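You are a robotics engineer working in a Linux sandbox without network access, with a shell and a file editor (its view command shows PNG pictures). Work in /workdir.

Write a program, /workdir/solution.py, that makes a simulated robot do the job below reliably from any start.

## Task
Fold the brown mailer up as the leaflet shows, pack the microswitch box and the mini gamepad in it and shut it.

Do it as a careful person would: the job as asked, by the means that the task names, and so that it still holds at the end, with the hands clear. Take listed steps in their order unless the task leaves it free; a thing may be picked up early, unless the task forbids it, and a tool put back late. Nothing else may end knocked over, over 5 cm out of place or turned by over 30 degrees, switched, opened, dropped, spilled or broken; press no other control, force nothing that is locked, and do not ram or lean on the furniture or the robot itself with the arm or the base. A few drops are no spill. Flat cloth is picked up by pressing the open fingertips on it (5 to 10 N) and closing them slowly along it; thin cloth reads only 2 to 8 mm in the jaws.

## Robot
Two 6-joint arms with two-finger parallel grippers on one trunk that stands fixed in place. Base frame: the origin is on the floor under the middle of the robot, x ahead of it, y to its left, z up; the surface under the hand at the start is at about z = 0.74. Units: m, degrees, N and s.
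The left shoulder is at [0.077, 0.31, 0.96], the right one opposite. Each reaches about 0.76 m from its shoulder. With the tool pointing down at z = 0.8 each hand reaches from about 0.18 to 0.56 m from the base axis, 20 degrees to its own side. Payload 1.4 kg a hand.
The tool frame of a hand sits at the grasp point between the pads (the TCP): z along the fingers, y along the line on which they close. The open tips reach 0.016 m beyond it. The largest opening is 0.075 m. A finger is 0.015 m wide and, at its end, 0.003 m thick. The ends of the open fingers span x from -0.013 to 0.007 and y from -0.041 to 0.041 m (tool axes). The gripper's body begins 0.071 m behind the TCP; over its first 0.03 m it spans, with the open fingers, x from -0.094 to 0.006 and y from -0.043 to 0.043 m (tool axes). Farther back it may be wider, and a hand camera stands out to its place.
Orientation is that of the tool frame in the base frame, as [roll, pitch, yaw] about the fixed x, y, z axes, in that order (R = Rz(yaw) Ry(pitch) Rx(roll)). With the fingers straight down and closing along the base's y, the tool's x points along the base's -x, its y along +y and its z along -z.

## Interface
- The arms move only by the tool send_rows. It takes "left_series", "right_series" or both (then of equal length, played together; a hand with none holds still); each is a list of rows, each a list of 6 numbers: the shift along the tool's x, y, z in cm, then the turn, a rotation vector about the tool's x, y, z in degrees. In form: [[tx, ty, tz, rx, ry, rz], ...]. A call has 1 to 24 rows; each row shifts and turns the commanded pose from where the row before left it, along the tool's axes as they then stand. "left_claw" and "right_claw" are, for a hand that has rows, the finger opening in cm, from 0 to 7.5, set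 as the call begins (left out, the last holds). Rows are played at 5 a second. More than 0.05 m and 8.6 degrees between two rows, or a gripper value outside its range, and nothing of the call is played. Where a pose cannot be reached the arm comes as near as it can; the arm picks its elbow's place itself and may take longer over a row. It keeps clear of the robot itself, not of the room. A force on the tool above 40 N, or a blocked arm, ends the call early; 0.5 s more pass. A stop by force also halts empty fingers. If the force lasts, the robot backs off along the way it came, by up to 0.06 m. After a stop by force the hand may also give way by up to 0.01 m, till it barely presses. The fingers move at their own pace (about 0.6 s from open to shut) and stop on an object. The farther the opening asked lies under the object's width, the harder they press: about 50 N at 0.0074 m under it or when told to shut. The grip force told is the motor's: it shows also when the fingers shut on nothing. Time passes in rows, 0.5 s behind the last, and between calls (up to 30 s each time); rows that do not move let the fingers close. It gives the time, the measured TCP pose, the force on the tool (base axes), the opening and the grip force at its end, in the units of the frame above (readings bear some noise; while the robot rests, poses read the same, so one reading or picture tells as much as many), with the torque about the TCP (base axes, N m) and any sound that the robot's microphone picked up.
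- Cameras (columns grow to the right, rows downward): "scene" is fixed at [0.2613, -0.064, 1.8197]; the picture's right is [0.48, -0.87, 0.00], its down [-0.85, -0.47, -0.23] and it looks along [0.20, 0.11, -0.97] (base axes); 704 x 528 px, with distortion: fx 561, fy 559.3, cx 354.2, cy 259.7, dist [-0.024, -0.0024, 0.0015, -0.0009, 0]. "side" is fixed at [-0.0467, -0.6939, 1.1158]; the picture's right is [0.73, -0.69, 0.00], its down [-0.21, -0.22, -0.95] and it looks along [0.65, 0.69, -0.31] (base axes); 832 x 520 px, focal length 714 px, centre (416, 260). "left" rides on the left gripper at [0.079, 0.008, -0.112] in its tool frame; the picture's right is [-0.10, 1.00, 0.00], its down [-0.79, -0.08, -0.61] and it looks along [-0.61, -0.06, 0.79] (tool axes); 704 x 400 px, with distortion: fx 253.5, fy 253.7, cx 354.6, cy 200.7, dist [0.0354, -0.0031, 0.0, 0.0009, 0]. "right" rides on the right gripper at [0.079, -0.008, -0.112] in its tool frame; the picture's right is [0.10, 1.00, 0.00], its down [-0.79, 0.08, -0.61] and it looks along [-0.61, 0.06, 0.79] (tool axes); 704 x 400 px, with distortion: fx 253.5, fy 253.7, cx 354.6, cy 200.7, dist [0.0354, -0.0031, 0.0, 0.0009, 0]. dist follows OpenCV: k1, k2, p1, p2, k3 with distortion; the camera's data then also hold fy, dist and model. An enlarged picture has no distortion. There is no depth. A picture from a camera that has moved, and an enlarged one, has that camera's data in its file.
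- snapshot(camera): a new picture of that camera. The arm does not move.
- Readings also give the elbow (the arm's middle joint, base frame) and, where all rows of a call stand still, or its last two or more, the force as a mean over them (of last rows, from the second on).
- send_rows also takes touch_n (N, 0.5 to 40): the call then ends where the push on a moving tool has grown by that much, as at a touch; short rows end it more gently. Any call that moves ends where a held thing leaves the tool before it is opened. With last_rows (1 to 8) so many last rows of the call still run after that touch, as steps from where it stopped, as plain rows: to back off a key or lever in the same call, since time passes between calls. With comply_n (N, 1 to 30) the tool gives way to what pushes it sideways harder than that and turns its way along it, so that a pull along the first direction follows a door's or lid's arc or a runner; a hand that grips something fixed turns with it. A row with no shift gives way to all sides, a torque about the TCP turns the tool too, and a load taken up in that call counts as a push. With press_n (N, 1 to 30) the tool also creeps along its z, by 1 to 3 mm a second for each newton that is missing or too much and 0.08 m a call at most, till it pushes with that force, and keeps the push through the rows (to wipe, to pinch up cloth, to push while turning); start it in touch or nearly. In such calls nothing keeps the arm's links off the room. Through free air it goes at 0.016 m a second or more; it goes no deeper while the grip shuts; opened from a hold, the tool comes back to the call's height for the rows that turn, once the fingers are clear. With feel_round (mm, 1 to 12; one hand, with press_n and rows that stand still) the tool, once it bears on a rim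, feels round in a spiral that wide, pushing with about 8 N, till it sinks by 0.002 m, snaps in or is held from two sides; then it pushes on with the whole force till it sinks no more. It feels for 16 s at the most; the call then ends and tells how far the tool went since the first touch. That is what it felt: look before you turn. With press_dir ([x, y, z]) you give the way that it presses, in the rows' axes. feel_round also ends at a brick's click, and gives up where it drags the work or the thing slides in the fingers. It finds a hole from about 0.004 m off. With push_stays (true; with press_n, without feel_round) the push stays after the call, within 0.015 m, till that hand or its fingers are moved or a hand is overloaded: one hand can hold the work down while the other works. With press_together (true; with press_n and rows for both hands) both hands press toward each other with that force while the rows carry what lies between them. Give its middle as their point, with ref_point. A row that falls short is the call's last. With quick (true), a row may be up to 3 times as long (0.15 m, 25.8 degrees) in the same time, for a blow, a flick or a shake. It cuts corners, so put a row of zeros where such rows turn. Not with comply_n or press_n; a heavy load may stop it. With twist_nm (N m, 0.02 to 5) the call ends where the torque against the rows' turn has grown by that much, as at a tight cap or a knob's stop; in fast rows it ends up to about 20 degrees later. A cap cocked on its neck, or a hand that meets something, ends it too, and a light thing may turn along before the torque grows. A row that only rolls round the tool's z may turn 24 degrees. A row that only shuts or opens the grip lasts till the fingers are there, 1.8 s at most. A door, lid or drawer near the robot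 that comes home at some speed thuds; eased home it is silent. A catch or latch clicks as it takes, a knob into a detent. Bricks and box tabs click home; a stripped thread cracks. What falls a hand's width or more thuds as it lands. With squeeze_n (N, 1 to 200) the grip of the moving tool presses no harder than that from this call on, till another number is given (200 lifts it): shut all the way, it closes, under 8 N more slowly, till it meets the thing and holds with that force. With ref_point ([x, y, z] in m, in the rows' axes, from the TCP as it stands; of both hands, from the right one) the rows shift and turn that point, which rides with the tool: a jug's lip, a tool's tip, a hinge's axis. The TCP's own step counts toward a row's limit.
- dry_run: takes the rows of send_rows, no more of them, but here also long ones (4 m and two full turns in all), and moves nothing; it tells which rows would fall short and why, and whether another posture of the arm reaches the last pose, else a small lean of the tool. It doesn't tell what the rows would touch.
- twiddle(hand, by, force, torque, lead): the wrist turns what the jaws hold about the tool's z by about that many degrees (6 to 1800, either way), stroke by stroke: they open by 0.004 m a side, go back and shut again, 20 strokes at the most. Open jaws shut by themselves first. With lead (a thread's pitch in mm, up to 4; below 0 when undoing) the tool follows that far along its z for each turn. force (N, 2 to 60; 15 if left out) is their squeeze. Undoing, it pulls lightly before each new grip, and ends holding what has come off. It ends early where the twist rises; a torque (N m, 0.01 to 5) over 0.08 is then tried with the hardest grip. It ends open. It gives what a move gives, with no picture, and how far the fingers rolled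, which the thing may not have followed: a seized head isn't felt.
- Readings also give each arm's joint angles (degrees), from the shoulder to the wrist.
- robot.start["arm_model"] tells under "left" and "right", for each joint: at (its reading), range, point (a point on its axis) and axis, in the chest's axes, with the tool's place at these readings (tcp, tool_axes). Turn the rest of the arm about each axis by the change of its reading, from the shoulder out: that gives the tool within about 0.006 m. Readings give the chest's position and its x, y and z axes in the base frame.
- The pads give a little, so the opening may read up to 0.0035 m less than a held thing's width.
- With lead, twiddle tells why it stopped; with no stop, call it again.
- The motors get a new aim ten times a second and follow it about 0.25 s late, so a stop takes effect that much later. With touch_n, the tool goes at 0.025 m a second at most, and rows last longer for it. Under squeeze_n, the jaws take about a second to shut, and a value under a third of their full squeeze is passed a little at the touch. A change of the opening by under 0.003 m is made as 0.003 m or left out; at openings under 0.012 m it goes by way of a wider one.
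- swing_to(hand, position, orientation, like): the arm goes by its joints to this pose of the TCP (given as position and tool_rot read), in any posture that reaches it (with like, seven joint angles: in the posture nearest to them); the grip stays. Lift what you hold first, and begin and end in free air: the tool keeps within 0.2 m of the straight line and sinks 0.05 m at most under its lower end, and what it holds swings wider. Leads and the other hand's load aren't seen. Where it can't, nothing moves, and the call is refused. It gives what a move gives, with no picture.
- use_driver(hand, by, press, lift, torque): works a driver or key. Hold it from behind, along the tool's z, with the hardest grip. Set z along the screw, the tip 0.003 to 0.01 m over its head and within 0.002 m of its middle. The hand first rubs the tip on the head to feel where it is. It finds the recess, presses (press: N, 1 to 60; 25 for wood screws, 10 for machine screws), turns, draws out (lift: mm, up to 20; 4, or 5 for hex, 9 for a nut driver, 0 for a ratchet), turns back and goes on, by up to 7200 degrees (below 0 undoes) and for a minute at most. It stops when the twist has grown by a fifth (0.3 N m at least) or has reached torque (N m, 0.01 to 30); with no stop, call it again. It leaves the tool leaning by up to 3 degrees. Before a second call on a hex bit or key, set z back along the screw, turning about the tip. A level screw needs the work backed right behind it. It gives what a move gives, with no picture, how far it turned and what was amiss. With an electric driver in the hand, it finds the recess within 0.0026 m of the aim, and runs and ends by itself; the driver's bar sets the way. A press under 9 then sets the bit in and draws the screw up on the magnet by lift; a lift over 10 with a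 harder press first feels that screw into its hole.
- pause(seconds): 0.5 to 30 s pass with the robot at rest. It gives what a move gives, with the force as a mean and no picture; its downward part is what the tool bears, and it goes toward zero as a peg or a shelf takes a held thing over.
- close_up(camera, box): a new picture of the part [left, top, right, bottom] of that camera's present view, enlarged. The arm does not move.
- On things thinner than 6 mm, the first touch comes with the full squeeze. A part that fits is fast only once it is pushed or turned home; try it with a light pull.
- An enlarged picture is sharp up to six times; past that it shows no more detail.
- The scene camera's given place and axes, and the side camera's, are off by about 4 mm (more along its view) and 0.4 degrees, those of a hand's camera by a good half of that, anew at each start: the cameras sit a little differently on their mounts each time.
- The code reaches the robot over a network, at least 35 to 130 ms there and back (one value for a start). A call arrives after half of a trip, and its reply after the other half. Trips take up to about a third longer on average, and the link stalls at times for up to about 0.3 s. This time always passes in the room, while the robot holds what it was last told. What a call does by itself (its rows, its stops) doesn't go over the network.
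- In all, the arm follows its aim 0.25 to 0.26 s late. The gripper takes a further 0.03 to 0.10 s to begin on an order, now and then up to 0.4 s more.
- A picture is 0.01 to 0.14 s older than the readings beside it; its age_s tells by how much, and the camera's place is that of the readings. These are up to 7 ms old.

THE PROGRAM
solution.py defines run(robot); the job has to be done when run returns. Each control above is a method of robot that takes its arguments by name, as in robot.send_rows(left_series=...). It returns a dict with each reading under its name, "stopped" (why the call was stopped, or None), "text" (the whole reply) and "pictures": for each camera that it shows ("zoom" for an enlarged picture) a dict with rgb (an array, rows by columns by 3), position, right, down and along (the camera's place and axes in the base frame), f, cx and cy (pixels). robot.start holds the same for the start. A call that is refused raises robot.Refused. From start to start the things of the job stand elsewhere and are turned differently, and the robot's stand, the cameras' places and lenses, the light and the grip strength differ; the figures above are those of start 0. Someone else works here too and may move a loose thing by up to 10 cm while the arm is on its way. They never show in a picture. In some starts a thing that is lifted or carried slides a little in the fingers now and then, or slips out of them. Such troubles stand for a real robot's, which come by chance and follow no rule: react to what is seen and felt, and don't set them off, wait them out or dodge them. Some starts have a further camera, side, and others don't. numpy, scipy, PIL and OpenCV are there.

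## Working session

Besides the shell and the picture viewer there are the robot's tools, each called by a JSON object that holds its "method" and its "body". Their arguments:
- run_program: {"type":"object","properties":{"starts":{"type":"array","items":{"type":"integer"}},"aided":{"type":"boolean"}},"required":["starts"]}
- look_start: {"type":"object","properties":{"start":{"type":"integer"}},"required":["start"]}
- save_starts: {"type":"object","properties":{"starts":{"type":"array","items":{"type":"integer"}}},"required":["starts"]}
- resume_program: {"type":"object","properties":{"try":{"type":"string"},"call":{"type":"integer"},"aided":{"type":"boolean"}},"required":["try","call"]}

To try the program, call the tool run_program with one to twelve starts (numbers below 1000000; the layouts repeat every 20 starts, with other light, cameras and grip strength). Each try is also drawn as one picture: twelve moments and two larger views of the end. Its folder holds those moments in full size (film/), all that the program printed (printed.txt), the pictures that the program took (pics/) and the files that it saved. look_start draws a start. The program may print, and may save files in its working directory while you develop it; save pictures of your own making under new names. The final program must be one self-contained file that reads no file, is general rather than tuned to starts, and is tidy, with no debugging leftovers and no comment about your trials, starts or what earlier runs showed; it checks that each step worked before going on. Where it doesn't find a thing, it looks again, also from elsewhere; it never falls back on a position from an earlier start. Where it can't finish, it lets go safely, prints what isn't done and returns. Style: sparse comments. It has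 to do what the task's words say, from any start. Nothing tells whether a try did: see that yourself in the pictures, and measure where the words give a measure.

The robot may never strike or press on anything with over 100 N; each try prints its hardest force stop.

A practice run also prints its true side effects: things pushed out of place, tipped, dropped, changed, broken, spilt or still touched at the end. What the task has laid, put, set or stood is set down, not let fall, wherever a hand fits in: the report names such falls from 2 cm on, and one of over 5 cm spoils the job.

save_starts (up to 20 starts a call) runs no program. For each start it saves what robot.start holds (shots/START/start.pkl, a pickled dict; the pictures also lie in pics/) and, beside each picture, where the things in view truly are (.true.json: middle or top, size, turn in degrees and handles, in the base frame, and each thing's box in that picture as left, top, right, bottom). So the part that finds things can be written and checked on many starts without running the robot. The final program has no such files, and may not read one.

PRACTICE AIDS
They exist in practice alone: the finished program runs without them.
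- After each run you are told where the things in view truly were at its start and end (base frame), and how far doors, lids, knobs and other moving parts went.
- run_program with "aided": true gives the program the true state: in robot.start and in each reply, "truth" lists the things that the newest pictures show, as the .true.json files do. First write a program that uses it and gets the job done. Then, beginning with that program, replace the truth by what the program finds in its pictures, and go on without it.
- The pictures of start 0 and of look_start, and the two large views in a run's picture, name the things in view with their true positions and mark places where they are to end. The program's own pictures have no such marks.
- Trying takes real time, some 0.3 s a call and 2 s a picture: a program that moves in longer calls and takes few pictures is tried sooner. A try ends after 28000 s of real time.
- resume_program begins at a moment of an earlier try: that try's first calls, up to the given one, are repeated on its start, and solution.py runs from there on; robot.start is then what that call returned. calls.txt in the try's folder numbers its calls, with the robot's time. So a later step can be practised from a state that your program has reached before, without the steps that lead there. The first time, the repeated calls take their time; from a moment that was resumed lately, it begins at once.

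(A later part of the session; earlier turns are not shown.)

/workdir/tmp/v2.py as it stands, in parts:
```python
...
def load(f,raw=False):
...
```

```bash
cd /workdir && sed -n 1,330p prog/5_job.py
```

```text
FRONT, REAR = np.array([0, -1, 0]), np.array([0, 1, 0])


def swing(x, R, at, angle, radius, inward=0, onward=0, z=0):
    """A touch on the base and front wall while they are tipped up about the back crease."""
    c, s = polar(angle)
    force = np.array([0, inward * c + onward * s, onward * c - inward * s])
    return Touch(np.array([x, BACK - radius * c, z + radius * s]), R, force, at)


class Job(Hands):
    def __init__(self, robot):
        super().__init__(robot)
        self.edge, self.sides, self.cleared, self.packed = None, {}, set(), set()

    def find_blank(self):
        for lookout in LOOKOUTS:
            self.station(HANDS, *lookout)
            for name in ('scene', *HANDS):
                score, pose = spot_blank(self.rig.picture(name))
                if score > .6:
                    return pose
        raise Failed('the mailer is not to be seen')

    def survey(self):
        """Find the flat blank, and calibrate arms and cameras on its outline."""
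        rig, pose = self.rig, self.find_blank()
        views = [rig.raw_picture('scene', placed(pose, (0, 70, 0)), 520)]
        for x, y, z, heading, toward, lean in ((325, 230, 884, 30, 0, 0), (305, 190, 866, 10, 45, 30),
                                               (385, 260, 847, 50, 90, 35), (445, 280, 885, 100, 90, 15),
                                               (425, 180, 865, 130, 20, 20)):
            rig.move({h: [rig.arms[h].command(np.array([x, -s * y, z]),
                                              about_z(SQUARE) @ tool(s * heading, s * toward, lean))] * 2
                      for h, s in SIDE.items()})
            views += [rig.raw_picture(h) for h in HANDS]
        self.station(HANDS)
        self.pose = calibrate(rig, views, pose)

    def drag(self, goal):
        """Slide the flat blank to `goal` under two pressing fingertips."""
        rig, start = self.rig, self.pose
        ahead = np.clip(330 - min(start[0], goal[0]), -20, 85)
        across = about_z(wrap(goal[2] - start[2]) / 2)
        spots = {h: across @ [s * 85, 0, 4] + [0, ahead, 0] for h, s in SIDE.items()}

        def reach(hand, point, force=ZERO):
            return rig.arms[hand].command(point, about_z(SQUARE) @ tool(SIDE[hand] * 40, SIDE[hand] * 75, 22), force)

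        rig.move({h: [reach(h, placed(start, spots[h] + [0, 0, z])) for z in (70, 12)] for h in HANDS},
                 claws=dict.fromkeys(HANDS, 0))
        rig.move({h: [reach(h, placed(start, spots[h]), (0, 0, -4))] for h in HANDS}, 4)
        spots = {h: self.tip(h) for h in HANDS}
        for share in (.5, 1, 1):
            ways = {}
            for h in HANDS:
                to = placed(start + share * (goal - start), spots[h])
                gap = (to - rig.tip(h)) * [1, 1, 0]
                ways[h] = [reach(h, to, 3 * gap / max(np.linalg.norm(gap), 8) - [0, 0, 4])]
            rig.move(ways, 8)
        for z, step in ((0, 6), (60, 30)):
            rig.move({h: [reach(h, rig.tip(h) + [0, 0, z])] for h in HANDS}, step)
        self.pose = goal
        self.rest(*HANDS)
        self.look()

    def lift_edge(self, push):
        """Take the front edge up by the friction of one finger pad, which leaves the back crease a little bent."""
        R = tool(90, 0, 11)
        at = jaw(R, 30, FRONT)
        edge = Touch((36, -120, 0), R, ZERO, at)
        self.fly('right', edge.beside(0, -2, 40), edge.beside(0, 0, 10))
        self.go('right', edge.pushing(0, 0, -3), step=4)
        z = self.tip('right', at)[2]
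        self.go('right', edge.beside(0, 12, z).pushing(0, 5, -2), step=4)
        radius = BACK - self.tip('right', at)[1]
        self.go('right', *[swing(36, R, at, a, radius, push, onward, z)
                           for a, onward in ((0, -1), (10, 1.5), (20, 2.2), (28, 2.2), (36, 2.2))])
        self.angles.update(base=32, front=6)
        self.look('base')
        lifted = self.angle('base') > 18
        if lifted:
            self.go('right', *[swing(36, R, at, a, radius, inward, onward, z)
                               for a, inward, onward in ((30, 5, 1), (20, 2, 0), (20, -3, 0))], step=15)
        self.angles.update(base=6 * lifted, front=0)
        return lifted

    def tip_base(self, pushes):
        """Pin the back wall, and tip the base up until it stays clear of the table."""
        self.lay_square()
        self.fly('right', Touch((36, -105, 70), tool(90, 0, 11)), claw=30)
        pin = self.press('left', (-18, 100), tool(-90, -85, 38), (1, -2, -15), 66)
        if self.angle('base') > 4 or self.lift_edge(next(pushes)):
            R, start = tool(90, 55, 30), self.angle('base')
            at = jaw(R, 9, REAR, 0, 3)
            self.fly('right', swing(38, R, at, start + 16, 162).beside(0, -20, 0), claw=0)
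            self.fly('right', swing(38, R, at, start, 162).beside(0, -10, 0), step=12)
            self.go('right', *[swing(38, R, at, a, 162, 4, min(2.2, (a - start) / 10))
                               for a in np.linspace(start, 75, 7)], step=12)
            self.go('right', *[swing(38, R, at, a, 162, 2, 1) for a in (65, 50, 40)],
                    swing(38, R, at, 35, 162).beside(0, -45, 0), step=15)
            self.angles['base'] = 29
        self.rest('right')
        self.go('left', pin.pushing(0, 0, -4), step=10)
        self.look('base')
        pin = Touch(self.tip('left'), pin.R)
        pull = min(0, max(345, self.edge + 65) - self.pose[0]) if self.angle('base') > 18 else 0
        if pull < -8:
            self.go('left', pin.beside(0, pull, 0).pushing(0, -3, -4))
            self.pose = self.pose + [pull, 0, 0]
            pin = Touch(self.tip('left'), pin.R)
        self.fly('left', pin, pin.beside(0, 0, 70), pin.beside(-150, -40, 130), step=20)
        self.rest('left')
        self.look('base')

    def crease_back(self):
        """Pin the lid and lay the base right over, so that the back crease comes to rest near square."""
        R = tool(90, 60, 30)
        edge, face = jaw(R, 9, REAR, 0, 3), jaw(R, 4, REAR)
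        self.fly('left', Touch((-150, 170, 130), tool(-90, -80, 38)))
        pin = self.press('left', (-40, 243), tool(-90, -80, 38), (0, -1, -12), 35)
        start = self.angle('base')
        self.fly('right', swing(45, R, edge, start, 162).beside(20, -20, 40), claw=0)
        self.go('right', swing(45, R, edge, start, 162).beside(0, -10, 0),
                *[swing(45, R, edge, a, 162, 3, a / 35) for a in (40, 50, 65, 80) if a > start], step=12)
        self.go('right', *[swing(45, R, face, a, r, 0, force) for a, r, force in
                           ((92, 146, 2.4), (105, 140, 2.4), (115, 122, 2.9), (124, 100, 3.5), (132, 88, 4))], step=12)
        self.go('right', *[swing(45, R, face, a, 88, -2, force) for a, force in ((138, 5), (143, 7))])
        self.rig.wait(8)
        clear = swing(45, R, face, 65, 150)
        self.go('right', *[swing(45, R, face, a, r, 0, force) for a, r, force in
                           ((135, 88, 4), (122, 105, 2), (110, 130, 1), (95, 146, .5), (80, 146, 0))],
                clear, clear.beside(60, -25, 20), step=15)
        self.fly('left', pin, pin.beside(0, 0, 30), pin.beside(-150, -70, 150), pin.beside(-200, -220, 170), step=20)
        self.rest(*HANDS)
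        self.angles['base'] = 80
        self.look('base')

    def stand_walls(self):
        """Pinch the front wall and bring the base down: the front wall folds up and the back wall rises."""
        start, R = self.angle('base'), tool(-90, -90, 36)

        def grasp(radius, angle, beyond=0):
            Q = about_x(90 - angle)
            return Touch(swing(-40, R, TIP, angle, radius, z=1.5).point + Q @ [0, 0, beyond], Q @ R)

        def lowered(angle):
            Q = about_x((90 - start) * angle / start)
            return Touch(grasp(103, angle).point + Q @ [0, 0, 24], Q @ R, np.array([0, 0, -6]))

        self.fly('left', grasp(205, start).beside(-110, -10, 0), grasp(205, start), grasp(175, start), claw=45)
        self.fly('left', grasp(127, start), step=20)
        self.pinch('left')
        self.go('left', *[lowered(a) for a in np.linspace(start, 0, 9)[1:]], step=10)
        self.angles.update(base=0, front=89, back=start - 11)
        self.attach('left', R)
        self.bear_down(13)
        self.look('back')

    def slide(self, goal):
        """Slide the held mailer along the table."""
        start, touch = self.pose, self.hold.pushing(0, 0, -2)
        way = [self.command(self.holder, touch, start + u * (np.array(goal) - start)) for u in (0, .25, .5, .75, 1, 1)]
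        self.rig.move({self.holder: way}, 15, 4)
        self.follow()

    def hold_front(self, hand):
        """Take the mailer by its front wall and keep that upright, then free the other hand."""
        s, lean = SIDE[hand], 0 if self.holder else max(0, 86 - self.angle('front'))
        upright = Touch((s * 40, -50, 34), tool(s * 90, s * 90, 36))
        touch = upright.leaning_out(-BACK, lean)
        self.fly(hand, *[upright.beside(s * x, 0, z).leaning_out(-BACK, lean) for x, z in ((50, 56), (20, 36))], touch, claw=35)
        self.pinch(hand)
        if lean > 5:
            self.go(hand, *[upright.leaning_out(-BACK, a).pushing(0, 0, -10) for a in np.linspace(lean, 0, 4)])
        self.go(hand, Touch(self.tip(hand), upright.R).pushing(0, 0, -13), step=6)
        if self.holder:
            self.let_go()
        self.attach(hand, upright.R)
        self.angles['front'] = 89
        self.look()

    def held_by(self, hand):
        self.insist(lambda: self.holder == hand, self.hold_front, hand, hinges=('front',))

    def fold_flap(self, hand, name, touch, top, approach, leave):
        """Push an ear or a wing round well past square, as the card springs about half way back."""
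        self.held_by(OTHER[hand])
        s, start = SIDE[hand], self.angle(name)
        first = touch(start, 0)
        normal = fold({**self.angles, name: start})[name][0][:, 2]
        first = first.beside(*(-11 * normal))
        self.fly(hand, *[first.beside(s * x, y, z) for x, y, z in approach], first, claw=0)
        for angles in np.array_split(np.linspace(start, top, 9), 4):
            self.go(hand, *[touch(a, 1) for a in angles], trim=.3)
        self.fly(hand, *[touch(a, 0) for a in np.linspace(top - 20, .38 * top, 5)], step=15)
        self.fly(hand, *[touch(.38 * top, 0).beside(s * x, y, z) for x, y, z in leave])
        self.rest(hand)
        self.angles[name] = .54 * top
        self.look(name)

    def fold_back_ear(self, hand):
        s, name = SIDE[hand], f'{hand} back ear'
        table = ((0, -30, 60, 58, 40, self.angle('back')), (45, -30, 60, 58, 36, 86), (90, -15, 40, 52, 33, 86),
                 (125, 0, 15, 50, 33, 78), (160, 0, 0, 55, 33, 64), (180, 0, 0, 55, 33, 58))

        def touch(angle, share):
            heading, toward, lean, radius, back = blend(table, angle)
            return contact(name, {'back': back, name: angle}, (s * (EAR_X + radius), BACK + 22),
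                           tool(s * heading, s * toward, lean), 45 * share)

        self.fold_flap(hand, name, touch, 176, ((45, 0, 70), (35, 0, 5)), ((30, 0, 20), (60, -30, 70)))

    def fold_front_ear(self, hand):
        s, name = SIDE[hand], f'{hand} front ear'

        def touch(angle, share):
            R = about_x(np.interp(angle, (110, 170), (0, -18))) @ tool(s * 90, s * 90, 40)
            return contact(name, {'front': 90, name: angle}, (s * (EAR_X + 34), -BACK - 28), R, 45 * share)

        self.fold_flap(hand, name, touch, 172, ((20, 0, 70),), ((30, -10, 10), (80, 0, 40)))

    def draw_back_up(self, hand):
        """Pinch a back ear and turn it down, which stands the back wall up; it then springs back only a little."""
        s, name = SIDE[hand], f'{hand} back ear'
        ear = min(self.angle(name), 90)

        def touch(back):
            point = on(name, {'back': back, name: ear}, (s * (EAR_X + 24), BACK + 35))
            return Touch(point, about_x(back - 90) @ about_z(s * (90 - ear)) @ tool(0, 0, 45))

        first = touch(self.angle('back'))
        self.fly(hand, first.beside(*(-85 * first.R[:, 2])), first.beside(*(-45 * first.R[:, 2])), claw=26)
        self.fly(hand, first, step=15)
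        self.pinch(hand)
        self.go(hand, *[touch(a) for a in np.linspace(self.angle('back'), 101, 5)], step=6)
        self.rig.wait(10)
        self.rig.grip(hand, 18)

    def pinch_ears(self, hand):
        """Take both ears of one side in one grip, so that one hand keeps the front and back walls upright.

        The front wall is leaned out as far as the back wall sags; both rise as the grip goes down to the floor.
        """
        holder, y, extra = OTHER[hand], 6, 1.5
        self.held_by(holder)
        self.draw_back_up(hand)
        for _ in range(5):
            self.look('back')
            seat, drop = Touch((SIDE[hand] * (EAR_X + 1), y, 6), tool(0, 0, 32)), 89 - self.angle('back') + extra
            first, hold = seat.leaning_out(BACK, drop), self.hold.pushing(0, 0, -10)
            self.go(holder, hold.leaning_out(-BACK, 1.1 * drop), step=6)
            self.go(hand, first.beside(0, 0, 10), first, trim=.7)
            self.go(hand, first, trim=.5)
            self.go(hand, first)
            self.pinch(hand)
            shares = (.75, .5, .25, 0, 0)
            self.together({hand: [seat.leaning_out(BACK, u * drop).pushing(0, 0, -14 * min(1, 1.5 - u)) for u in shares],
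                           holder: [hold.leaning_out(-BACK, 1.1 * u * drop - 1) for u in shares]}, 6)
            self.go(holder, self.hold, step=12)
            self.rig.grip(holder, 30)
            self.angles.update(front=88, back=88)
            self.look('front', 'back')
            front, back = self.angle('front'), self.angle('back')
            if front > 85 and 85.5 < back < 91.5:
                self.let_go()
                return self.attach(hand, seat.R)
            y, extra = (y - 2.5, extra) if front <= 85 else (y + (back < 84) * 2, extra + np.clip(88.5 - back, -2, 2))
            self.go(hand, seat)
            self.rig.grip(hand, 18)
            self.fly(hand, seat.beside(0, 0, 16), step=10)
            self.pinch(holder)
            self.bear_down(10)
            self.angles.update(front=89, back=81)
        raise Failed('the front and back walls could not be held upright')

    def roll(self, hand):
        """Raise a side wall and roll it over the ears, ending with the jaws astride it."""
        s, holder = SIDE[hand], self.holder
        outer, top, inner = (f'{hand} {name}' for name in ('outer', 'top', 'inner'))

        def leaning(aside, ahead):
            return turn([0, s * aside, 0]) @ tool(0, 0, ahead)

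        def touch(raised, rolled, reach, aside, ahead, width, force, y=-12):
            t = contact(inner, {outer: raised, top: rolled / 2, inner: rolled / 2}, (s * (INNER_X + reach), y),
                        leaning(aside, ahead), 1, width, np.array([-s, 0, 0]))
            return t.pushing(*force * unit(t.force))

        low = Touch((s * 235, -30, 15), leaning(52, 0))
        self.fly(hand, low.beside(0, 0, 45), low, claw=0)
        self.go(holder, self.hold.pushing(0, 0, -4), self.hold.beside(0, 0, 42), step=10)
        self.go(hand, low.beside(-s * 38, 0, 0))
        self.go(hand, *[touch(a, 0, 44, 48, 0, 0, 1.5, -30) for a in (12, 20)])
        self.go(holder, self.hold.pushing(0, 0, -4), self.hold.pushing(0, 0, -16), step=10)
        self.go(hand, *[touch(a, 0, 44, 48, a / 3, 0, 1.8, a / 4 - 30) for a in (25, 35, 45, 60)], step=10)
        self.angles.update({outer: 55, top: 8, inner: 7})
        self.look(outer)
        if self.angle(outer) < 30:
            self.angles.update({top: 0, inner: 0})
            raise Failed(f'the {hand} side wall slipped off the finger')
        self.go(hand, touch(68, 0, 28, 42, 24, 0, 2), touch(72, 0, 15, 35, 28, 0, 2), step=10)
        self.rig.grip(hand, 45)
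        for stage in (((88, 8, 30, 33, 3), (90, 25, 34, 30, 4), (90, 45, 36, 25, 4)),
                      ((90, 70, 38, 22, 5), (90, 90, 38, 20, 5)), ((90, 105, 38, 15, 5), (90, 120, 38, 10, 5))):
            self.go(hand, *[touch(*row[:4], 30, 45, row[4]) for row in stage])
        wall = Touch((s * 85, -12, 22), leaning(0, 30))
        self.go(hand, *[wall.beside(-s * 17, 0, z).pushing(0, 0, -2) for z in (13, 0)])
        self.go(hand, *[wall.beside(-s * 10, 0, 0)] * 2, claw=30)

    def seat(self, hand):
        """Squeeze the rolled wall and tip the grip inward, so that the inner pad draws the tab down into its slot."""
        s, clicks = SIDE[hand], self.rig.clicks
        wall = Touch((s * 85, -7, 30), tool(0, 0, 42), ZERO, np.array([0, 0, 5.]))
        self.go(hand, wall.beside(-s * 10, 0, 0))
        for push in (13, 18, 10):
            self.go(hand, *[wall.pushing(0, 0, -2)] * 3, step=4, claw=8)
            for tilt in (0, 5, 10, 13, 17):
                if tilt < 15 or self.rig.clicks == clicks:
                    tilted = Touch(self.tip(hand, wall.at), turn([0, -s * tilt, 0]) @ wall.R, ZERO, wall.at)
                    self.go(hand, tilted.pushing(0, 0, -push))
            self.go(hand, wall, step=12)
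            self.go(hand, wall, wall, claw=30)
            if self.rig.clicks > clicks:
                break
        else:
            self.rig.grip(hand, 60)
        self.fly(hand, wall.beside(0, -12, 58), wall.beside(s * 95, -12, 78), step=20)
        self.rest(hand)
        rolled = {f'{hand} outer': 90, f'{hand} top': 81, f'{hand} inner': 98}
        self.angles.update(rolled)
```

```bash
cd /workdir && sed -n 330,660p prog/5_job.py
```

```text
        self.angles.update(rolled)
        self.look(f'{hand} outer', 'back')
        if self.angle(f'{hand} outer') > 78:
            self.angles.update({**rolled, f'{hand} front ear': 90, f'{hand} back ear': 90})

    def pick(self, thing):
        """Grip a thing across its width with the hand on its side; returns that hand, its turn and its tip's height."""
        rig, pose = self.rig, self.find(thing)
        hand = self.sides[thing] = 'left' if pose[1] > 0 else 'right'

        def over(z, flip):
            return rig.arms[hand].command(np.array([*pose[:2], TABLE + z]), about_z(pose[2] + flip) @ DOWN)

        for _ in range(3):
            flip = max((0, 180), key=lambda flip: over(100, flip).margin)
            rig.move({hand: [over(110, flip)] * 2}, claws={hand: 75}, squeeze_n=200)
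            score, seen = spot_thing(rig.picture(hand), thing)
            seen = seen if score > SURE else self.find(thing)
            step = np.r_[seen[:2] - pose[:2], wrap(seen[2] - pose[2], 180)]
            pose = pose + step
            if np.abs(step).max() < 15:
                break
        rig.move({hand: [over(40, flip)]})
        rig.move({hand: [over(4, flip)] * 2}, 12)
        height = rig.tip(hand)[2] - TABLE
        if height > 11:
            raise Failed(f'the fingers came down on the {thing.name}')
        rig.grip(hand, 0, squeeze_n=20)
        rig.grip(hand, 0)
        self.check_grip(hand, thing)
        return hand, about_z(pose[2] + flip) @ DOWN, height

    def check_grip(self, hand, thing):
        if abs(self.rig.width(hand) - thing.size[1]) > 6:
            raise Failed(f'the {thing.name} is not in the {hand} hand')

    def put_aside(self, thing):
        """Move a thing that lies in the hands' way to the nearest free spot farther out."""
        rig, pose = self.rig, self.find(thing)
        self.sides[thing] = 'left' if pose[1] > 0 else 'right'
        if abs(pose[1]) < 305:
            plan = plan_points(0)[..., :2]
            distance = np.linalg.norm(plan - pose[:2], axis=2)
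            free = bare_table([rig.picture(name) for name in ('scene', *HANDS)]) | (distance < 75)
            room = cv2.distanceTransform(cv2.medianBlur(free.astype('u1'), 5), cv2.DIST_L2, 3) * CELL
            aside = (plan[..., 1] * np.sign(pose[1]) > 330) & (abs(plan[..., 0] - 400) < 110)
            spot = plan[aside][(distance + 10 * np.maximum(80 - room, 0))[aside].argmin()]
            hand, R, height = self.pick(thing)
            here = rig.tip(hand)[:2]
            way = [rig.arms[hand].command(np.array([*at, TABLE + z]), R)
                   for at, z in ((here, 18), (spot, 18), (spot, height - 1), (spot, 110))]
            for command, step in zip(way, (8, 20, 6)):
                rig.move({hand: [command]}, step)
            self.check_grip(hand, thing)
            rig.grip(hand, 75, squeeze_n=200)
            rig.move({hand: way[3:]})
            self.station([hand])
        self.cleared.add(thing)

    def turn_tray(self, yaw):
        if np.any(abs(self.pose - (400, 0, yaw)) > (25, 25, 7)):
            if not self.holder:
                self.held_by('left')
            self.slide((400, 0, yaw))
            self.bear_down(10)
            self.look()

    def pack(self, thing, floor):
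        """Turn the tray toward the thing's side, and set the thing down in its middle on what lies `floor` high."""
        rig = self.rig
        self.turn_tray(SQUARE - SIDE[self.sides[thing]] * 28)
        if self.holder:
            self.let_go()
        hand, R, height = self.pick(thing)
        s, here = SIDE[hand], rig.tip(hand)[:2]
        lifts = [rig.arms[hand].command(np.array([*here, TABLE + z]), R) for z in (20, 80, 100, 130, 160, 180)]
        rig.move({hand: lifts[:1]}, 10)
        self.look()
        self.check_grip(hand, thing)
        rig.move({hand: [lift for lift in lifts if lift.margin > 2][-1:]}, 20)
        spot = Touch((s * 4, 1, floor + height), tool(s * 90, 0, 4))
        over = Touch((s * 4, -1, 72), spot.R)
        self.fly(hand, over.beside(s * 220, -8, 108), over.beside(s * 120, -18, 103), over.beside(s * 30, -18, 38),
                 over.beside(0, -1, 8))
        self.go(hand, over, step=12, trim=.7)
        self.go(hand, spot.beside(0, 0, 14), step=10)
        self.go(hand, spot.beside(0, 0, 3), spot.pushing(0, 0, -2), step=5)
        self.go(hand, spot, spot, claw=thing.size[1] + 7)
        self.go(hand, spot.beside(0, 0, 25), over.beside(0, -2, 13), step=12)
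        views = [rig.picture(hand)]
        self.fly(hand, over.beside(s * 40, -18, 28), over.beside(s * 130, -28, 28))
        rig.grip(hand, 35, squeeze_n=200)
        self.rest(hand)
        for cam in views + self.look():
            score, pose = spot_thing(cam, thing, floor)
            x, y, _ = (placed(pose, ZERO) - placed(self.pose, ZERO)) @ about_z(self.pose[2])
            log('packed?',cam.name,'%.2f %.0f %.0f'%(score,x,y))
            if score > .3 and abs(x) < 45 and abs(y) < 28:
                self.packed.add(thing)

    def fold_wing(self, hand):
        s, name = SIDE[hand], f'{hand} wing'
        table = ((0, -30, 60, 58), (45, -30, 60, 58), (90, -15, 40, 52), (125, 0, 20, 55), (160, 0, 20, 60))

        def touch(angle, share):
            heading, toward, lean = blend(table, angle)
            return contact(name, {'back': 90, name: angle}, (s * (WING_X + 36), 170),
                           tool(s * heading, s * toward, lean), 75 * share)

        self.fold_flap(hand, name, touch, 178, ((70, -30, 20), (35, 2, 5)), ((30, 0, 10), (60, -50, 10)))

    def lower_lid(self):
        """Lead the lid down by its tuck until the wings are inside; it springs back to a slope."""
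        if self.holder:
            self.let_go()
            self.look('lid')
        start, R = self.angle('lid'), tool(90, 90, 25)

        def held(lid, force=0, spot=(25, 236)):
            return Touch(on('tuck', {'back': 90, 'lid': lid}, spot), about_x(lid) @ R).pushing(0, 0, -force)

        def under_jaw(lid, width):
            Q = about_x(48) @ R
            return Touch(on('tuck', {'back': 90, 'lid': lid}, (25, 236), 0), Q, np.array([0, 0, -2]), jaw(Q, width, REAR))

        first = held(start)
        self.fly('right', first.beside(120, -30, 10), first.beside(70, -5, 45), held(start, 0, (45, 280)), claw=36)
        self.fly('right', first, step=15)
        self.pinch('right')
        self.go('right', *[held(lid, 3) for lid in np.linspace(start, 48, 7)])
        for lid, width in ((50, 12), (54, 22), (60, 32)):
            self.go('right', *[under_jaw(lid, width)] * 2, step=12, claw=width)
        self.go('right', under_jaw(70, 32), under_jaw(82, 32))
        self.go('right', under_jaw(66, 32), under_jaw(50, 32), step=12)
        clear = under_jaw(50, 32).beside(*(-48 * under_jaw(50, 32).R[:, 2]))
        self.fly('right', clear, clear.beside(80, 0, 10), step=15)
        self.angles['lid'] = 46
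        self.rest('right')
        self.look('lid', 'tuck')

    def backstop(self, force=0):
        return Touch(np.array([0, 56, 46]), about_x(-18) @ tool(-90, -90, 46)).pushing(0, -force, -.3 * force)

    def against_backstop(self, touches, step=8, trim=0):
        """The right hand works on the tuck, touch by touch if trimmed, while the left holds against it."""
        for way in [[touch] for touch in touches] if trim else [touches]:
            self.together({'right': way, 'left': [self.backstop(max(0, .8 * touch.force[1])) for touch in way]}, step, trim)

    def set_backstop(self):
        stop = self.backstop()
        self.fly('left', stop.beside(-130, 20, 70), stop.beside(-20, 18, 15), stop.beside(0, 10, 0), claw=0)
        self.go('left', stop, step=5)

    def clear_backstop(self):
        stop = self.backstop()
        self.fly('left', stop.beside(0, 14, 0), stop.beside(-40, 18, 20), stop.beside(-140, 15, 80), step=20)
        self.rest('left')

    @staticmethod
    def tuck_face(lid, tuck, moment=0, reach=42):
        R = about_x(np.interp(lid + tuck, (90, 170), (20, 35))) @ tool(90, 90, 38)
        return contact('tuck', {'back': 90, 'lid': lid, 'tuck': tuck}, (-3, LID_END + reach), R, moment)

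    @staticmethod
    def tuck_edge(lid, tuck, lean=0, force=0):
        point, R = on('tuck', {'back': 90, 'lid': lid, 'tuck': tuck}, (0, TUCK_END)), about_x(lean) @ tool(90, 90, 38)
        return Touch(point, R, force * unit([0, BACK, 62] - point), jaw(R, 12.5, REAR, -9, -6))

    def bend_tuck(self):
        """Start the tuck's crease over the edge of the front wall."""
        face = self.tuck_face
        first = face(self.angle('lid') - 4, self.angle('tuck'))
        self.set_backstop()
        self.fly('right', first.beside(60, -20, 30), first.beside(0, 0, 8), claw=0)
        self.against_backstop([face(60, 0, 30), face(75, 0, 50), face(87, 3, 60)], 12)
        self.against_backstop([face(86, 20, 250), face(86, 40, 300), face(86, 50, 300)])
        self.against_backstop([face(80, 35), face(65, 28), face(52, 24)], 12)
        self.fly('right', face(52, 24).beside(0, -30, 8))
        self.leave_tuck(lid=54, tuck=22)

    def leave_tuck(self, **expected):
        self.rest('right')
        self.clear_backstop()
        self.angles.update(expected)
        self.look('lid', 'tuck')

    def crease_tuck(self):
        """Push the tuck's free edge toward the lid's hinge, which folds it without shutting the lid."""
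        lid, tuck, edge = self.angle('lid'), self.angle('tuck'), self.tuck_edge
        first = edge(lid, tuck)
        self.set_backstop()
        self.fly('right', first.beside(60, -25, 20), first.beside(0, -15, 0), claw=0)
        self.against_backstop([edge(np.interp(a, (tuck, 100), (lid, 47)), a, np.interp(a, (50, 120), (-3, 10)),
                                    np.interp(a - tuck, (0, 12, 25, 90), (1, 5, 7, 5)))
                               for a in (tuck + 2, 35, 46, 57, 68, 78, 88, 97, 106, 114) if a > tuck], trim=.6)
        self.bias.update(dict.fromkeys(HANDS, ZERO))
        self.against_backstop([edge(47, 95, 5, 1.5), edge(50, 62, 5)])
        self.fly('right', edge(50, 62, 5).beside(0, -14, 0), edge(50, 62, 5).beside(60, -25, 20))
        self.leave_tuck(lid=49, tuck=60)

    def shut(self):
        """With the jaws open, one fingertip keeps the tuck folded in while the other presses the lid down."""
        lid, tuck, width, R = self.angle('lid'), self.angle('tuck'), 41, about_x(20) @ tool(90, 90, 28)
        near, far = jaw(R, width, FRONT, 5), jaw(R, width, REAR, 5)

        def on_tuck(lid, angle, reach=32):
            angles = {'back': 90, 'lid': lid, 'tuck': angle}
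            force = fold(angles)['tuck'][0][:, 2] * 2.2 * max(0, angle - tuck) / reach
            return Touch(on('tuck', angles, (0, LID_END + reach), 0), R, force, near)

        def on_both(lid, angle):
            Q, t = fold({'back': 90, 'lid': lid})['lid']
            reaches = np.arange(20., 46)
            touches = [on_tuck(lid, angle, reach) for reach in reaches]
            touch = min(touches, key=lambda touch: abs((touch.point + R @ (far - near) - t) @ Q[:, 2]))
            return touch.pushing(*touch.force + Q[:, 2] * (lid - 48) / 8)

        def on_lid(lid, force):
            return Touch(on('lid', {'back': 90, 'lid': lid}, (0, 186), 0), R, np.array([0, 0, -force]), far)

        first = on_tuck(lid, tuck)
        self.set_backstop()
        self.fly('right', first.beside(80, -10, 45), first.beside(0, 0, 25), claw=width)
        self.go('right', first.beside(0, -3, 8), trim=.8)
        self.against_backstop([on_tuck(*state) for state in np.linspace((lid, tuck + 5), (52, 108), 4)]
                              + [on_both(*state) for state in ((54, 112), (58, 112), (62, 111), (66, 108), (70, 104))], trim=.6)
        self.bias.update(dict.fromkeys(HANDS, ZERO))
        self.together({'right': [on_lid(*row) for row in ((72, 3), (78, 3), (84, 4), (90, 6), (90, 12))],
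                       'left': [self.backstop().beside(0, 6, 0)]}, 6)
        self.rig.wait(3)
        self.fly('right', on_lid(90, 0), on_lid(90, 0).beside(20, -10, 70), on_lid(90, 0).beside(140, -10, 90), step=15)
        self.leave_tuck(lid=90, tuck=90)

    def lay_square(self):
        """Bring the flat blank square before the robot, with all of it on the table."""
        goal = np.array([max(330, self.edge + 137), 0, SQUARE])

        def toward_goal():
            self.drag(np.array([*goal[:2], self.pose[2] + np.clip(wrap(SQUARE - self.pose[2]), -45, 45)]))

        self.insist(lambda: self.angle('base') > 10 or np.all(abs(self.pose - goal) < (8, 15, 4)), toward_goal, tries=6)

    def prepare(self):
        for retries in (2, 1, 0):
            try:
                self.survey()
                break
            except Failed:
                if not retries:
                    raise
        self.look()
        self.edge = table_edge([self.rig.picture(name) for name in ('scene', *HANDS)], self.pose)
        for thing in (SWITCH, PAD):
            self.insist(lambda: thing in self.cleared, self.put_aside, thing)

    def raise_walls(self):
        self.bring('base', 18, self.tip_base, iter((7, 9, 6, 10, 8)), tries=5)
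        self.bring('base', 75, self.crease_back)
        self.bring('back', 45, self.stand_walls, also=('base', 'front'))
        self.held_by('left')
        self.slide((420, 0, SQUARE))
        self.bear_down(13)
        self.look('back')

    def fold_ears(self):
        for hand in HANDS[::-1]:
            self.bring(f'{hand} back ear', 80, self.fold_back_ear, hand)
            self.bring(f'{hand} front ear', 80, self.fold_front_ear, hand)

    def roll_side(self, hand):
        if self.angle(f'{OTHER[hand]} outer') > 78:
            self.held_by(OTHER[hand])
        else:
            self.insist(lambda: self.holder == OTHER[hand], self.pinch_ears, OTHER[hand], hinges=('front', 'back'))
        self.roll(hand)
        self.seat(hand)

    def roll_sides(self):
        for hand in HANDS[::-1]:
            self.bring(f'{hand} outer', 78, self.roll_side, hand)
        self.angles.update(front=89.5, back=89.5)

    def pack_both(self):
        for thing, floor in ((SWITCH, 3), (PAD, 20)):
            self.insist(lambda: thing in self.packed, self.pack, thing, floor, tries=4)

    def fold_wings(self):
        self.turn_tray(SQUARE)
        for hand in HANDS[::-1]:
            self.bring(f'{hand} wing', 76, self.fold_wing, hand)

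    def tuck_in(self):
        if self.angle('tuck') < 12:
            self.bend_tuck()
        self.crease_tuck()
        if self.angle('tuck') > 42:
            self.shut()

    def close(self):
        self.bring('lid', 28, self.lower_lid)
        self.insist(lambda: self.angle('lid') > 84, self.tuck_in, hinges=('lid', 'tuck'), tries=4)
        self.station(HANDS)

    def give_up(self):
        try:
            self.back_off()
            if self.holder:
                self.let_go()
        except Failed:
            pass


STAGES = {'finding the things': Job.prepare, 'raising the front and back walls': Job.raise_walls,
          'folding in the ears': Job.fold_ears, 'rolling the side walls': Job.roll_sides, 'packing': Job.pack_both,
          'folding the wings': Job.fold_wings, 'shutting the lid': Job.close}


def run(robot):
    job = Job(robot)
    for k, stage in enumerate(STAGES.values()):
        try:
            stage(job)
        except Failed as reason:
            job.give_up()
            print(f'Stopped, as {reason}. Not done: {", ".join(list(STAGES)[k:])}.')
            return
    print('The mailer is folded, packed and shut.')
```

```bash
cd /workdir && ls runs | tail -4; for d in runs/083_*; do echo "## $d"; head -60 $d/log.txt | cut -c1-170; done
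```

```text
082_start35
083_start22
083_start26
083_start33
## runs/083_start22
calib 10 11 [ 241.9  -70.5 -104.9] [0.7 0.8 3.5 2.  3.4 3.4 1.3 2.  1.1 1.5]
shift [-6.1 -1.4  0. ]
  see 22 prepare (242 -70 -105) q0.23 e(0 0 0) 
== 26 put_aside t17  |248 -69 -105
== 43 put_aside t38 
== 43 PREPARE t38 
edge 152.0 
  see 54 drag (301 -3 -102) q0.29 e(1 2 0) 
  see 65 drag (312 2 -100) q0.29 e(0 2 0) 
  see 76 drag (318 1 -97) q0.29 e(0 2 0) 
  see 87 drag (319 1 -97) q0.29 e(1 1 0) 
  see 98 drag (320 1 -96) q0.28 e(0 1 0) 
  see 109 drag (321 0 -96) q0.28 e(1 2 0) 
MISHAP the card would not go where it should [('counted', 1691), ('tip_base', 1035), ('lay_square', 1516)]
  see 116 insist (321 1 -96) base=-0 q0.28 e(1 2 0) base/0
  see 127 drag (322 1 -95) q0.28 e(0 1 0) 
  see 138 drag (321 1 -96) q0.28 e(0 1 0) 
  see 149 drag (321 1 -96) q0.28 e(0 1 0) 
  see 160 drag (321 1 -96) q0.28 e(0 1 0) 
  see 171 drag (321 1 -95) q0.29 e(0 2 0) 
  see 182 drag (321 1 -95) q0.28 e(0 1 0) 
MISHAP the card would not go where it should [('counted', 1691), ('tip_base', 1035), ('lay_square', 1516)]
  see 189 insist (321 1 -95) base=0 q0.28 e(0 2 0) base/0
  see 200 drag (323 1 -94) q0.29 e(0 1 0) 
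  see 211 drag (322 1 -95) q0.28 e(0 2 0) 
  see 222 drag (322 1 -95) q0.28 e(1 2 0) 
  see 233 drag (323 0 -95) q0.29 e(1 2 0) 
  see 244 drag (324 0 -94) q0.29 e(0 2 0) 
== 244 toward_goal*5 t290  |330 0 -94
  tip_base r(36 -105 70)e(-2 2 -4)F(-8 1 1)w30 
  press l(-18 100 12)e(1 -2 -6)F(0 -1 -2)w0 
  press l(-18 100 4)e(3 4 -3)F(1 4 -9)w0 
  press l(-21 96 7)e(-3 0 -1)F(1 0 -14)w0 
   >> right hand out of reach, approached as far as the arm can: row 1 (row 1: the arm would meet the robot's body; short by 0.012 m and 0.0 degrees)
MISHAP an arm was stopped on its way [('counted', 1691), ('tip_base', 1038), ('lift_edge', 1017)]
  back_off l(-99 92 65)e(29 56 44)F(-1 -2 2)w12  |303 29 -90
  back_off r(87 -115 128)e(0 1 3)F(2 0 1)w42 
  see 258 insist (296 29 -89) base=0 q0.28 e(-1 2 0) base/0
   >> left hand out of reach, approached as far as the arm can: row 9 (row 9: the arm would meet the robot's body; short by 0.004 m and 0.0 degrees)
MISHAP an arm was stopped on its way [('counted', 1691), ('toward_goal', 1514), ('drag', 1007)]
   >> left hand out of reach, approached as far as the arm can: row 1 (row 1: the arm would meet the robot's body; short by 0.008 m and 2.0 degrees)
MISHAP an arm was stopped on its way [('counted', 1691), ('tip_base', 1035), ('lay_square', 1516)]
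   >> left hand out of reach, approached as far as the arm can: row 1 (row 1: the arm would meet the robot's body; short by 0.004 m and 1.0 degrees)
ERR Failed('an arm was stopped on its way') [('<lambda>', 1696), ('raise_walls', 1532), ('bring', 944), ('insist', 1692), ('insist', 938), ('back_off', 914), ('fly', 831)
end  |302 28 -88
## runs/083_start26
calib 11 11 [374.4  60.4 -66.6] [0.5 2.2 2.  2.4 3.5 1.4 2.4 2.  2.3 0.9 1.9]
shift [ 0.3 -7.  -1.1]
  see 22 prepare (374 60 -67) q0.30 e(0 0 0) 
MISHAP the microswitch box is not in the right hand [('counted', 1691), ('put_aside', 1323), ('pick', 1305)]
  back_off r(304 -141 75)e(0 0 3)F(1 1 1)w12  |374 67 -66
  see 44 insist (374 60 -67) q0.31 e(0 0 0) 
== 49 put_aside*2 t54 
== 50 put_aside t54 
== 50 PREPARE t54 
edge 192.0 
  see 61 drag (328 8 -81) q0.32 e(-1 2 0) 
  see 72 drag (319 1 -82) q0.31 e(-1 1 0) 
  see 83 drag (318 0 -82) q0.31 e(-1 1 0) 
  see 94 drag (320 0 -83) q0.31 e(-1 1 0) 
  see 105 drag (319 0 -83) q0.31 e(-1 1 0) 
  see 116 drag (319 0 -82) q0.31 e(0 1 0) 
MISHAP the card would not go where it should [('counted', 1691), ('tip_base', 1035), ('lay_square', 1516)]
  see 123 insist (319 0 -82) base=0 q0.31 e(-1 1 0) base/0
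  see 134 drag (318 0 -82) q0.31 e(-1 1 0) 
  see 145 drag (319 -1 -82) q0.31 e(0 1 0) 
  see 156 drag (318 -1 -82) q0.31 e(-1 1 0) 
  see 167 drag (318 -1 -82) q0.31 e(-1 1 0) 
  see 178 drag (319 -1 -83) q0.31 e(0 2 0) 
  see 189 drag (319 -1 -83) q0.31 e(0 1 0) 
MISHAP the card would not go where it should [('counted', 1691), ('tip_base', 1035), ('lay_square', 1516)]
  see 196 insist (319 -2 -83) base=0 q0.31 e(0 1 0) base/0
  see 207 drag (319 -1 -83) q0.31 e(-1 2 0) 
  see 218 drag (319 -1 -83) q0.31 e(0 2 0) 
  see 229 drag (319 -2 -83) q0.31 e(-1 1 0) 
  see 240 drag (320 -2 -84) q0.31 e(0 2 0) 
  see 251 drag (320 -2 -84) q0.31 e(-1 2 0) 
  see 262 drag (321 -2 -85) q0.31 e(-1 2 0) 
MISHAP the card would not go where it should [('counted', 1691), ('tip_base', 1035), ('lay_square', 1516)]
  see 269 insist (321 -3 -85) base=-0 q0.31 e(0 1 0) base/0
  see 280 drag (320 -2 -84) q0.31 e(-1 2 0) 
  see 291 drag (321 -2 -85) q0.31 e(-1 1 0) 
  see 302 drag (320 -2 -84) q0.31 e(0 1 0) 
  see 313 drag (320 -1 -84) q0.31 e(0 2 0) 
  see 324 drag (322 -1 -85) q0.31 e(-1 2 0) 
  see 335 drag (322 -1 -85) q0.31 e(-1 2 0) 
MISHAP the card would not go where it should [('counted', 1691), ('tip_base', 1035), ('lay_square', 1516)]
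  see 342 insist (322 -1 -85) base=-0 q0.31 e(-1 2 0) base/0
  see 353 drag (323 -1 -86) q0.31 e(-1 2 0) 
  see 364 drag (321 -2 -85) q0.31 e(0 1 0) 
  see 375 drag (323 -2 -86) q0.31 e(-1 1 0) 
  see 386 drag (318 -2 -83) q0.31 e(0 1 0) 
  see 397 drag (319 -2 -84) q0.31 e(-1 1 0) 
  see 408 drag (319 -2 -83) q0.31 e(-1 2 0) 
MISHAP the card would not go where it should [('counted', 1691), ('tip_base', 1035), ('lay_square', 1516)]
  see 415 insist (319 -2 -83) base=-0 q0.31 e(-1 1 0) base/0
ERR Failed(Failed('the card would not go where it should')) [('<lambda>', 1696), ('raise_walls', 1532), ('bring', 944), ('insist', 1692), ('insist', 941)]
end  |319 3 -82
## runs/083_start33
calib 11 11 [329.6 -56.9 -98.5] [0.9 1.7 1.4 1.6 1.7 1.4 1.6 2.5 1.3 2.1 1.5]
shift [5.8 1.3 0.6]
  see 22 prepare (329 -57 -99) q0.29 e(0 0 0) 
== 28 put_aside t18  |323 -58 -99
== 45 put_aside t46 
== 45 PREPARE t46 
edge 100.0 
  see 56 drag (323 -12 -95) q0.28 e(0 0 0) 
  see 67 drag (323 -5 -95) q0.28 e(0 1 0) 
  see 78 drag (322 -3 -95) q0.28 e(0 0 0) 
  see 89 drag (322 -3 -95) q0.28 e(0 0 0) 
  see 100 drag (323 -3 -94) q0.28 e(-1 0 0) 
  see 111 drag (323 -2 -94) q0.28 e(0 0 0) 
MISHAP the card would not go where it should [('counted', 1691), ('tip_base', 1035), ('lay_square', 1516)]
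  see 118 insist (324 -3 -94) base=-0 q0.28 e(0 0 0) base/0
  see 129 drag (322 0 -95) q0.28 e(0 0 0) 
  see 140 drag (322 0 -95) q0.28 e(0 0 0) 
  see 151 drag (321 1 -95) q0.28 e(0 0 0) 
  see 162 drag (322 1 -95) q0.28 e(0 0 0) 
  see 173 drag (321 1 -95) q0.28 e(0 1 0) 
  see 184 drag (321 1 -95) q0.28 e(0 0 0) 
MISHAP the card would not go where it should [('counted', 1691), ('tip_base', 1035), ('lay_square', 1516)]
  see 191 insist (321 1 -95) base=-0 q0.28 e(0 0 0) base/0
  see 202 drag (322 1 -95) q0.28 e(0 0 0) 
  see 213 drag (321 0 -95) q0.28 e(0 0 0) 
  see 224 drag (320 0 -96) q0.28 e(0 0 0) 
  see 235 drag (321 0 -95) q0.28 e(0 0 0) 
  see 246 drag (321 1 -95) q0.28 e(0 0 0) 
  see 257 drag (321 1 -95) q0.28 e(0 1 0) 
MISHAP the card would not go where it should [('counted', 1691), ('tip_base', 1035), ('lay_square', 1516)]
  see 264 insist (321 1 -95) base=-0 q0.28 e(0 0 0) base/0
  see 275 drag (319 1 -96) q0.28 e(0 0 0) 
  see 286 drag (320 1 -96) q0.28 e(1 0 0) 
  see 297 drag (320 1 -96) q0.28 e(0 0 0) 
  see 308 drag (319 1 -96) q0.28 e(0 0 0) 
  see 319 drag (318 2 -97) q0.28 e(1 -1 0) 
  see 330 drag (318 2 -97) q0.28 e(1 0 0) 
MISHAP the card would not go where it should [('counted', 1691), ('tip_base', 1035), ('lay_square', 1516)]
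  see 337 insist (317 2 -97) base=-0 q0.28 e(1 0 0) base/0
  see 348 drag (318 2 -97) q0.28 e(1 0 0) 
  see 359 drag (319 2 -96) q0.28 e(0 0 0) 
  see 370 drag (319 2 -96) q0.28 e(-1 0 0) 
  see 381 drag (319 2 -96) q0.28 e(-1 0 0) 
  see 392 drag (320 2 -96) q0.28 e(0 0 0) 
  see 403 drag (320 2 -96) q0.28 e(1 0 0) 
MISHAP the card would not go where it should [('counted', 1691), ('tip_base', 1035), ('lay_square', 1516)]
  see 410 insist (320 2 -96) base=-0 q0.28 e(0 0 0) base/0
ERR Failed(Failed('the card would not go where it should')) [('<lambda>', 1696), ('raise_walls', 1532), ('bring', 944), ('insist', 1692), ('insist', 941)]
end  |314 1 -97
```

```bash
cd /workdir && ls shots | head -30 | tr '\n' ' '; python3 - <<'E'
import json,glob
for s in range(20):
    T={}
    for f in glob.glob(f'shots/{s}/**/*.true.json',recursive=True):
        d=json.load(open(f))
        for t in (d if isinstance(d,list) else d.get('things',d.get('truth',[]))): T[t['name']]=t
    out=[]
    for n,t in T.items():
        if 'now' in t: continue
        out.append('%s(%d %d y%d)'%(n[:14],1e3*t['centre'][0],1e3*t['centre'][1],t.get('yaw',0)))
    print(s,' '.join(out))
print(T['mailer leaflet'])
E
cat tmp/dry.py
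```

```text
0 1 10 11 12 13 14 15 16 17 18 19 2 3 4 5 6 7 8 9 # offline run of solution.py (aided build) with an ideal robot. usage: dry.py [edge=250] [from=step] [to=step]
import sys,os,pickle,traceback
os.chdir('/tmp'); O=dict(a.split('=') for a in sys.argv[1:])
exec(compile(open('/workdir/solution.py').read(),'solution.py','exec'))
from scipy.spatial import cKDTree
log=lambda *a:None; st=pickle.load(open('/workdir/shots/7/start.pkl','rb'))
def seg(a,b,r):
    a,b=np.array(a,float),np.array(b,float); n=int(np.linalg.norm(b-a)/max(4,r*.5))+2
    return np.c_[np.linspace(a,b,n),np.full(n,r)]
def cloud(arm,tcp,R,w):
    F=FINGER[::3]; F=np.r_[F+[0,w/2,0],(F+[0,w/2,0])*[1,-1,1]]
    P={'finger':np.c_[F,np.zeros(len(F))],'body':np.array([(x,y,z,0) for x in np.linspace(-94,6,10) for y in np.linspace(-1,1,9)*max(40,w/2+23) for z in (-62,-80)]),
       'motor':seg((-44,0,-100),(-44,0,-175),30),'cam':np.r_[seg((-15,0,-105),(70,0,-118),9),[[85,0,-118,24]]]}
    P={k:np.c_[v[:,:3]@R.T+tcp,v[:,3]] for k,v in P.items()}
    q,m=arm.inverse(tcp,R); _,_,pts,ax=arm.forward(q); c=tcp+R@[-44,0,-166]; out=ax[4]*np.sign(ax[4]@(pts[4]-c))
    P['j5']=np.r_[seg(c+out*40,c+out*70,34),seg(c+out*60,pts[3]+out*30,28)]; P['j4']=seg(pts[3]-ax[3]*20,pts[3]+ax[3]*20,36); P['fore']=seg(pts[3],pts[2],38)
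    return P,m
GRID={}
for n,p in PANELS.items():
    P=p.outline; g=np.stack(np.meshgrid(np.arange(P[:,0].min(),P[:,0].max(),4),np.arange(P[:,1].min(),P[:,1].max(),4)),-1).reshape(-1,2)
    g=g[[cv2.pointPolygonTest(P,(float(a),float(b)),False)>=0 for a,b in g]]; GRID[n]=np.r_[np.c_[g,np.full(len(g),1.5)],RIM[OWNER==list(PANELS).index(n)][::2]+[0,0,1.5]]
class Fake:
    start=dict(st,truth=[],text=''); Refused=Exception; n=0
    T={'mailer leaflet':{'centre':[(float(O.get('edge',250))+592)/1e3]}}
    def show(s,*a): return ''
    def __getattr__(s,k): return lambda **a:dict(Fake.start,pictures={},stopped=None)
class C2(Command): pass
cmd=Arm.command
def command(s,point,R,force=ZERO,at=TIP):
    c=C2(*cmd(s,point,R,force,at)); c.true=(point-R@at,R); return c
Arm.command=command
TRUE={}; W={'left':0,'right':0}; OUT={}; ON=[False]; LAST=[None]
def names(): return [(f.name,f.lineno) for f in traceback.extract_stack() if f.filename=='solution.py']
def warn(key,v):
    k=('/'.join(f'{n}:{l}' for n,l in names() if n not in('together','go','fly','<lambda>','<listcomp>','against_backstop','insist','bring',*[f.__name__ for f in STAGES.values()])),key); OUT[k]=min(OUT.get(k,1e9),v)
def move(s,ways,step=0,swing=0,claws=None,**o):
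    W.update(claws or {}); free=any(n in('fly','rest','station') for n,_ in names())
    if ON[0] and free:
        T=fold(job.angles); K={n:cKDTree(placed(job.pose,X@T[n][0].T+T[n][1])) for n,X in GRID.items()}
    for i in range(max(map(len,ways.values()))):
        old=dict(TRUE)
        for h,w in ways.items():
            x=w[min(i,len(w)-1)]; s.aim[h]=x
            if hasattr(x,'true'): TRUE[h]=x.true
            if x.margin<5 and ON[0]: warn(f'{h[0]} p{i} margin',x.margin)
        if len(TRUE)==2 and len(old)==2 and ON[0]:
            C={h:cloud(s.arms[h],*s.aim[h][:2],W[h])[0] for h in TRUE}
            best=min(((np.linalg.norm(a[:,None,:3]-b[None,:,:3],axis=2)-a[:,None,3]-b[None,:,3]).min(),k,l) for k,a in C['left'].items() for l,b in C['right'].items() for a,b in [(a[::5] if len(a)>200 else a,b[::5] if len(b)>200 else b)])
            if best[0]<30: warn('CMD arms %s-%s'%best[1:],best[0])
            for u in ((.25,.5,.75,1) if free else (1,)):
                C={}
                for h in TRUE:
                    p=old[h][0]+u*(TRUE[h][0]-old[h][0]); R=old[h][1]@turn(u*turn_of(old[h][1].T@TRUE[h][1])); C[h],m=cloud(s.arms[h],p,R,W[h])
                    if h not in ways: continue
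                    if m<2 and u<1: warn(f'{h[0]} p{i} via',m)
                    for k,v in C[h].items():
                        if k!='finger' and (v[:,2]-v[:,3]).min()<TABLE+10: warn(f'{h[0]} {k} table',(v[:,2]-v[:,3]).min()-TABLE)
                        d=np.hypot(np.maximum(v[:,0]-150,0),np.maximum(v[:,2]-TABLE-175,0))-v[:,3]
                        if d.min()<5: warn(f'{h[0]} {k} chest',d.min())
                        if free and (k!='finger' or u in(.25,.5,.75)):
                            for n,t in K.items():
                                d=(t.query(v[:,:3],distance_upper_bound=60)[0]-v[:,3]).min()-1.5
                                if d<(8 if k!='finger' else 3): warn(f'{h[0]} p{i} {k}-{abbr(n)}',d)
                best=min(((np.linalg.norm(a[:,None,:3]-b[None,:,:3],axis=2)-a[:,None,3]-b[None,:,3]).min(),k,l) for k,a in C['left'].items() for l,b in C['right'].items() for a,b in [(a[::5] if len(a)>200 else a,b[::5] if len(b)>200 else b)])
                if best[0]<15: warn('arms %s-%s'%best[1:],best[0])
Rig.move=move; Rig.pose=lambda s,h:TRUE.get(h,s.aim[h][:2]); Rig.width=lambda s,h:W[h]
def look(s,*a):
    if s.holder: s.attach(s.holder,s.hold.R)
    if sys._getframe(1).f_code.co_name in('pinch_ears','fold_flap') and a!=('front','back') and not s.angle('right outer'): s.angles.update(back=81)
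    return [Fake]
Hands.look=look; Hands.pinch=lambda s,h:W.update({h:3}); Hands.together=_together; Hands.insist=_insist; Job.check_grip=lambda *a:0
Hands.find=lambda s,t:np.array((420,-340,20.) if t is SWITCH else (420,340,100.)); Rig.picture=lambda *a:Fake; Fake.name=0
spot_thing=lambda c,t,floor=0:(1,np.array([*job.pose]) if floor else job.find(t))
_seat=Job.seat
job=Job(Fake()); job.pose=np.array([380,0,-85.]); job.edge=float(O.get('edge',250)); job.sides={SWITCH:'right',PAD:'left'}; job.station(HANDS); job.rig.clicks=0
_go=Hands.go
def go(s,*a,**k):
    if sys._getframe(1).f_code.co_name=='seat': s.rig.clicks+=1
    return _go(s,*a,**k)
Hands.go=go
for name,f in steps(job)[1:]:
    ON[0]=ON[0] or name==O.get('from','raise_walls'); f()
    for (a,b),v in OUT.items(): print(a,b,'%.0f'%v)
    OUT.clear()
    if name==O.get('to'): breakTraceback (most recent call last):
  File "<stdin>", line 10, in <module>
KeyError: 'centre'
```

```bash
cd /workdir && python3 - <<'E'
import json,glob
for s in range(20):
    T={}
    for f in glob.glob(f'shots/{s}/**/*.true.json',recursive=True):
        d=json.load(open(f))
        for t in (d if isinstance(d,list) else d.get('things',d.get('truth',[]))): T[t['name']]=t
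    out=[]
    for n,t in T.items():
        if 'now' in t or 'centre' not in t: continue
        out.append('%s(%d %d y%d)'%(n[:9],1e3*t['centre'][0],1e3*t['centre'][1],t.get('yaw',0)))
    print(s,' '.join(out))
print(T['mailer leaflet'])
print([ (n,t) for n,t in T.items() if 'centre' not in t and 'now' not in t][:2])
E
```

```text
0 brown mai(440 -79 y-62) microswit(491 -357 y126) mini game(504 319 y45)
1 brown mai(431 42 y-82) microswit(471 -230 y-154) mini game(570 373 y-156)
2 brown mai(248 -69 y-105) microswit(338 -325 y-64) mini game(390 297 y163)
3 brown mai(267 -97 y-65) microswit(301 -399 y-4) mini game(382 214 y122)
4 brown mai(330 -89 y-63) microswit(398 -352 y110) mini game(413 273 y14)
5 brown mai(362 68 y-77) microswit(410 -213 y-164) mini game(527 427 y86)
6 brown mai(374 67 y-66) microswit(353 -224 y-14) mini game(468 370 y-42)
7 brown mai(412 -28 y-83) microswit(514 -332 y-22) mini game(439 347 y-146)
8 brown mai(342 53 y-73) microswit(442 -288 y59) mini game(441 358 y-87)
9 brown mai(337 -25 y-66) microswit(362 -394 y-87) mini game(375 240 y143)
10 brown mai(365 142 y-127) microswit(419 -221 y107) mini game(394 476 y165)
11 brown mai(324 62 y-123) microswit(380 -229 y-105) mini game(423 423 y11)
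12 brown mai(491 124 y-90) microswit(465 -208 y17) mini game(562 469 y123)
13 brown mai(323 -58 y-99) microswit(333 -394 y117) mini game(415 263 y-42)
14 brown mai(280 -85 y-63) microswit(343 -359 y-65) mini game(379 268 y54)
15 brown mai(322 -13 y-87) microswit(385 -270 y-152) mini game(331 370 y127)
16 brown mai(263 -27 y-123) microswit(331 -367 y35) mini game(397 330 y112)
17 brown mai(360 -13 y-68) microswit(410 -338 y-53) mini game(424 278 y-55)
18 brown mai(428 -62 y-104) microswit(416 -368 y-135) mini game(524 317 y-168)
19 brown mai(344 -3 y-59) microswit(310 -268 y-176) mini game(364 342 y11)Traceback (most recent call last):
  File "<stdin>", line 12, in <module>
KeyError: 'mailer leaflet'
```

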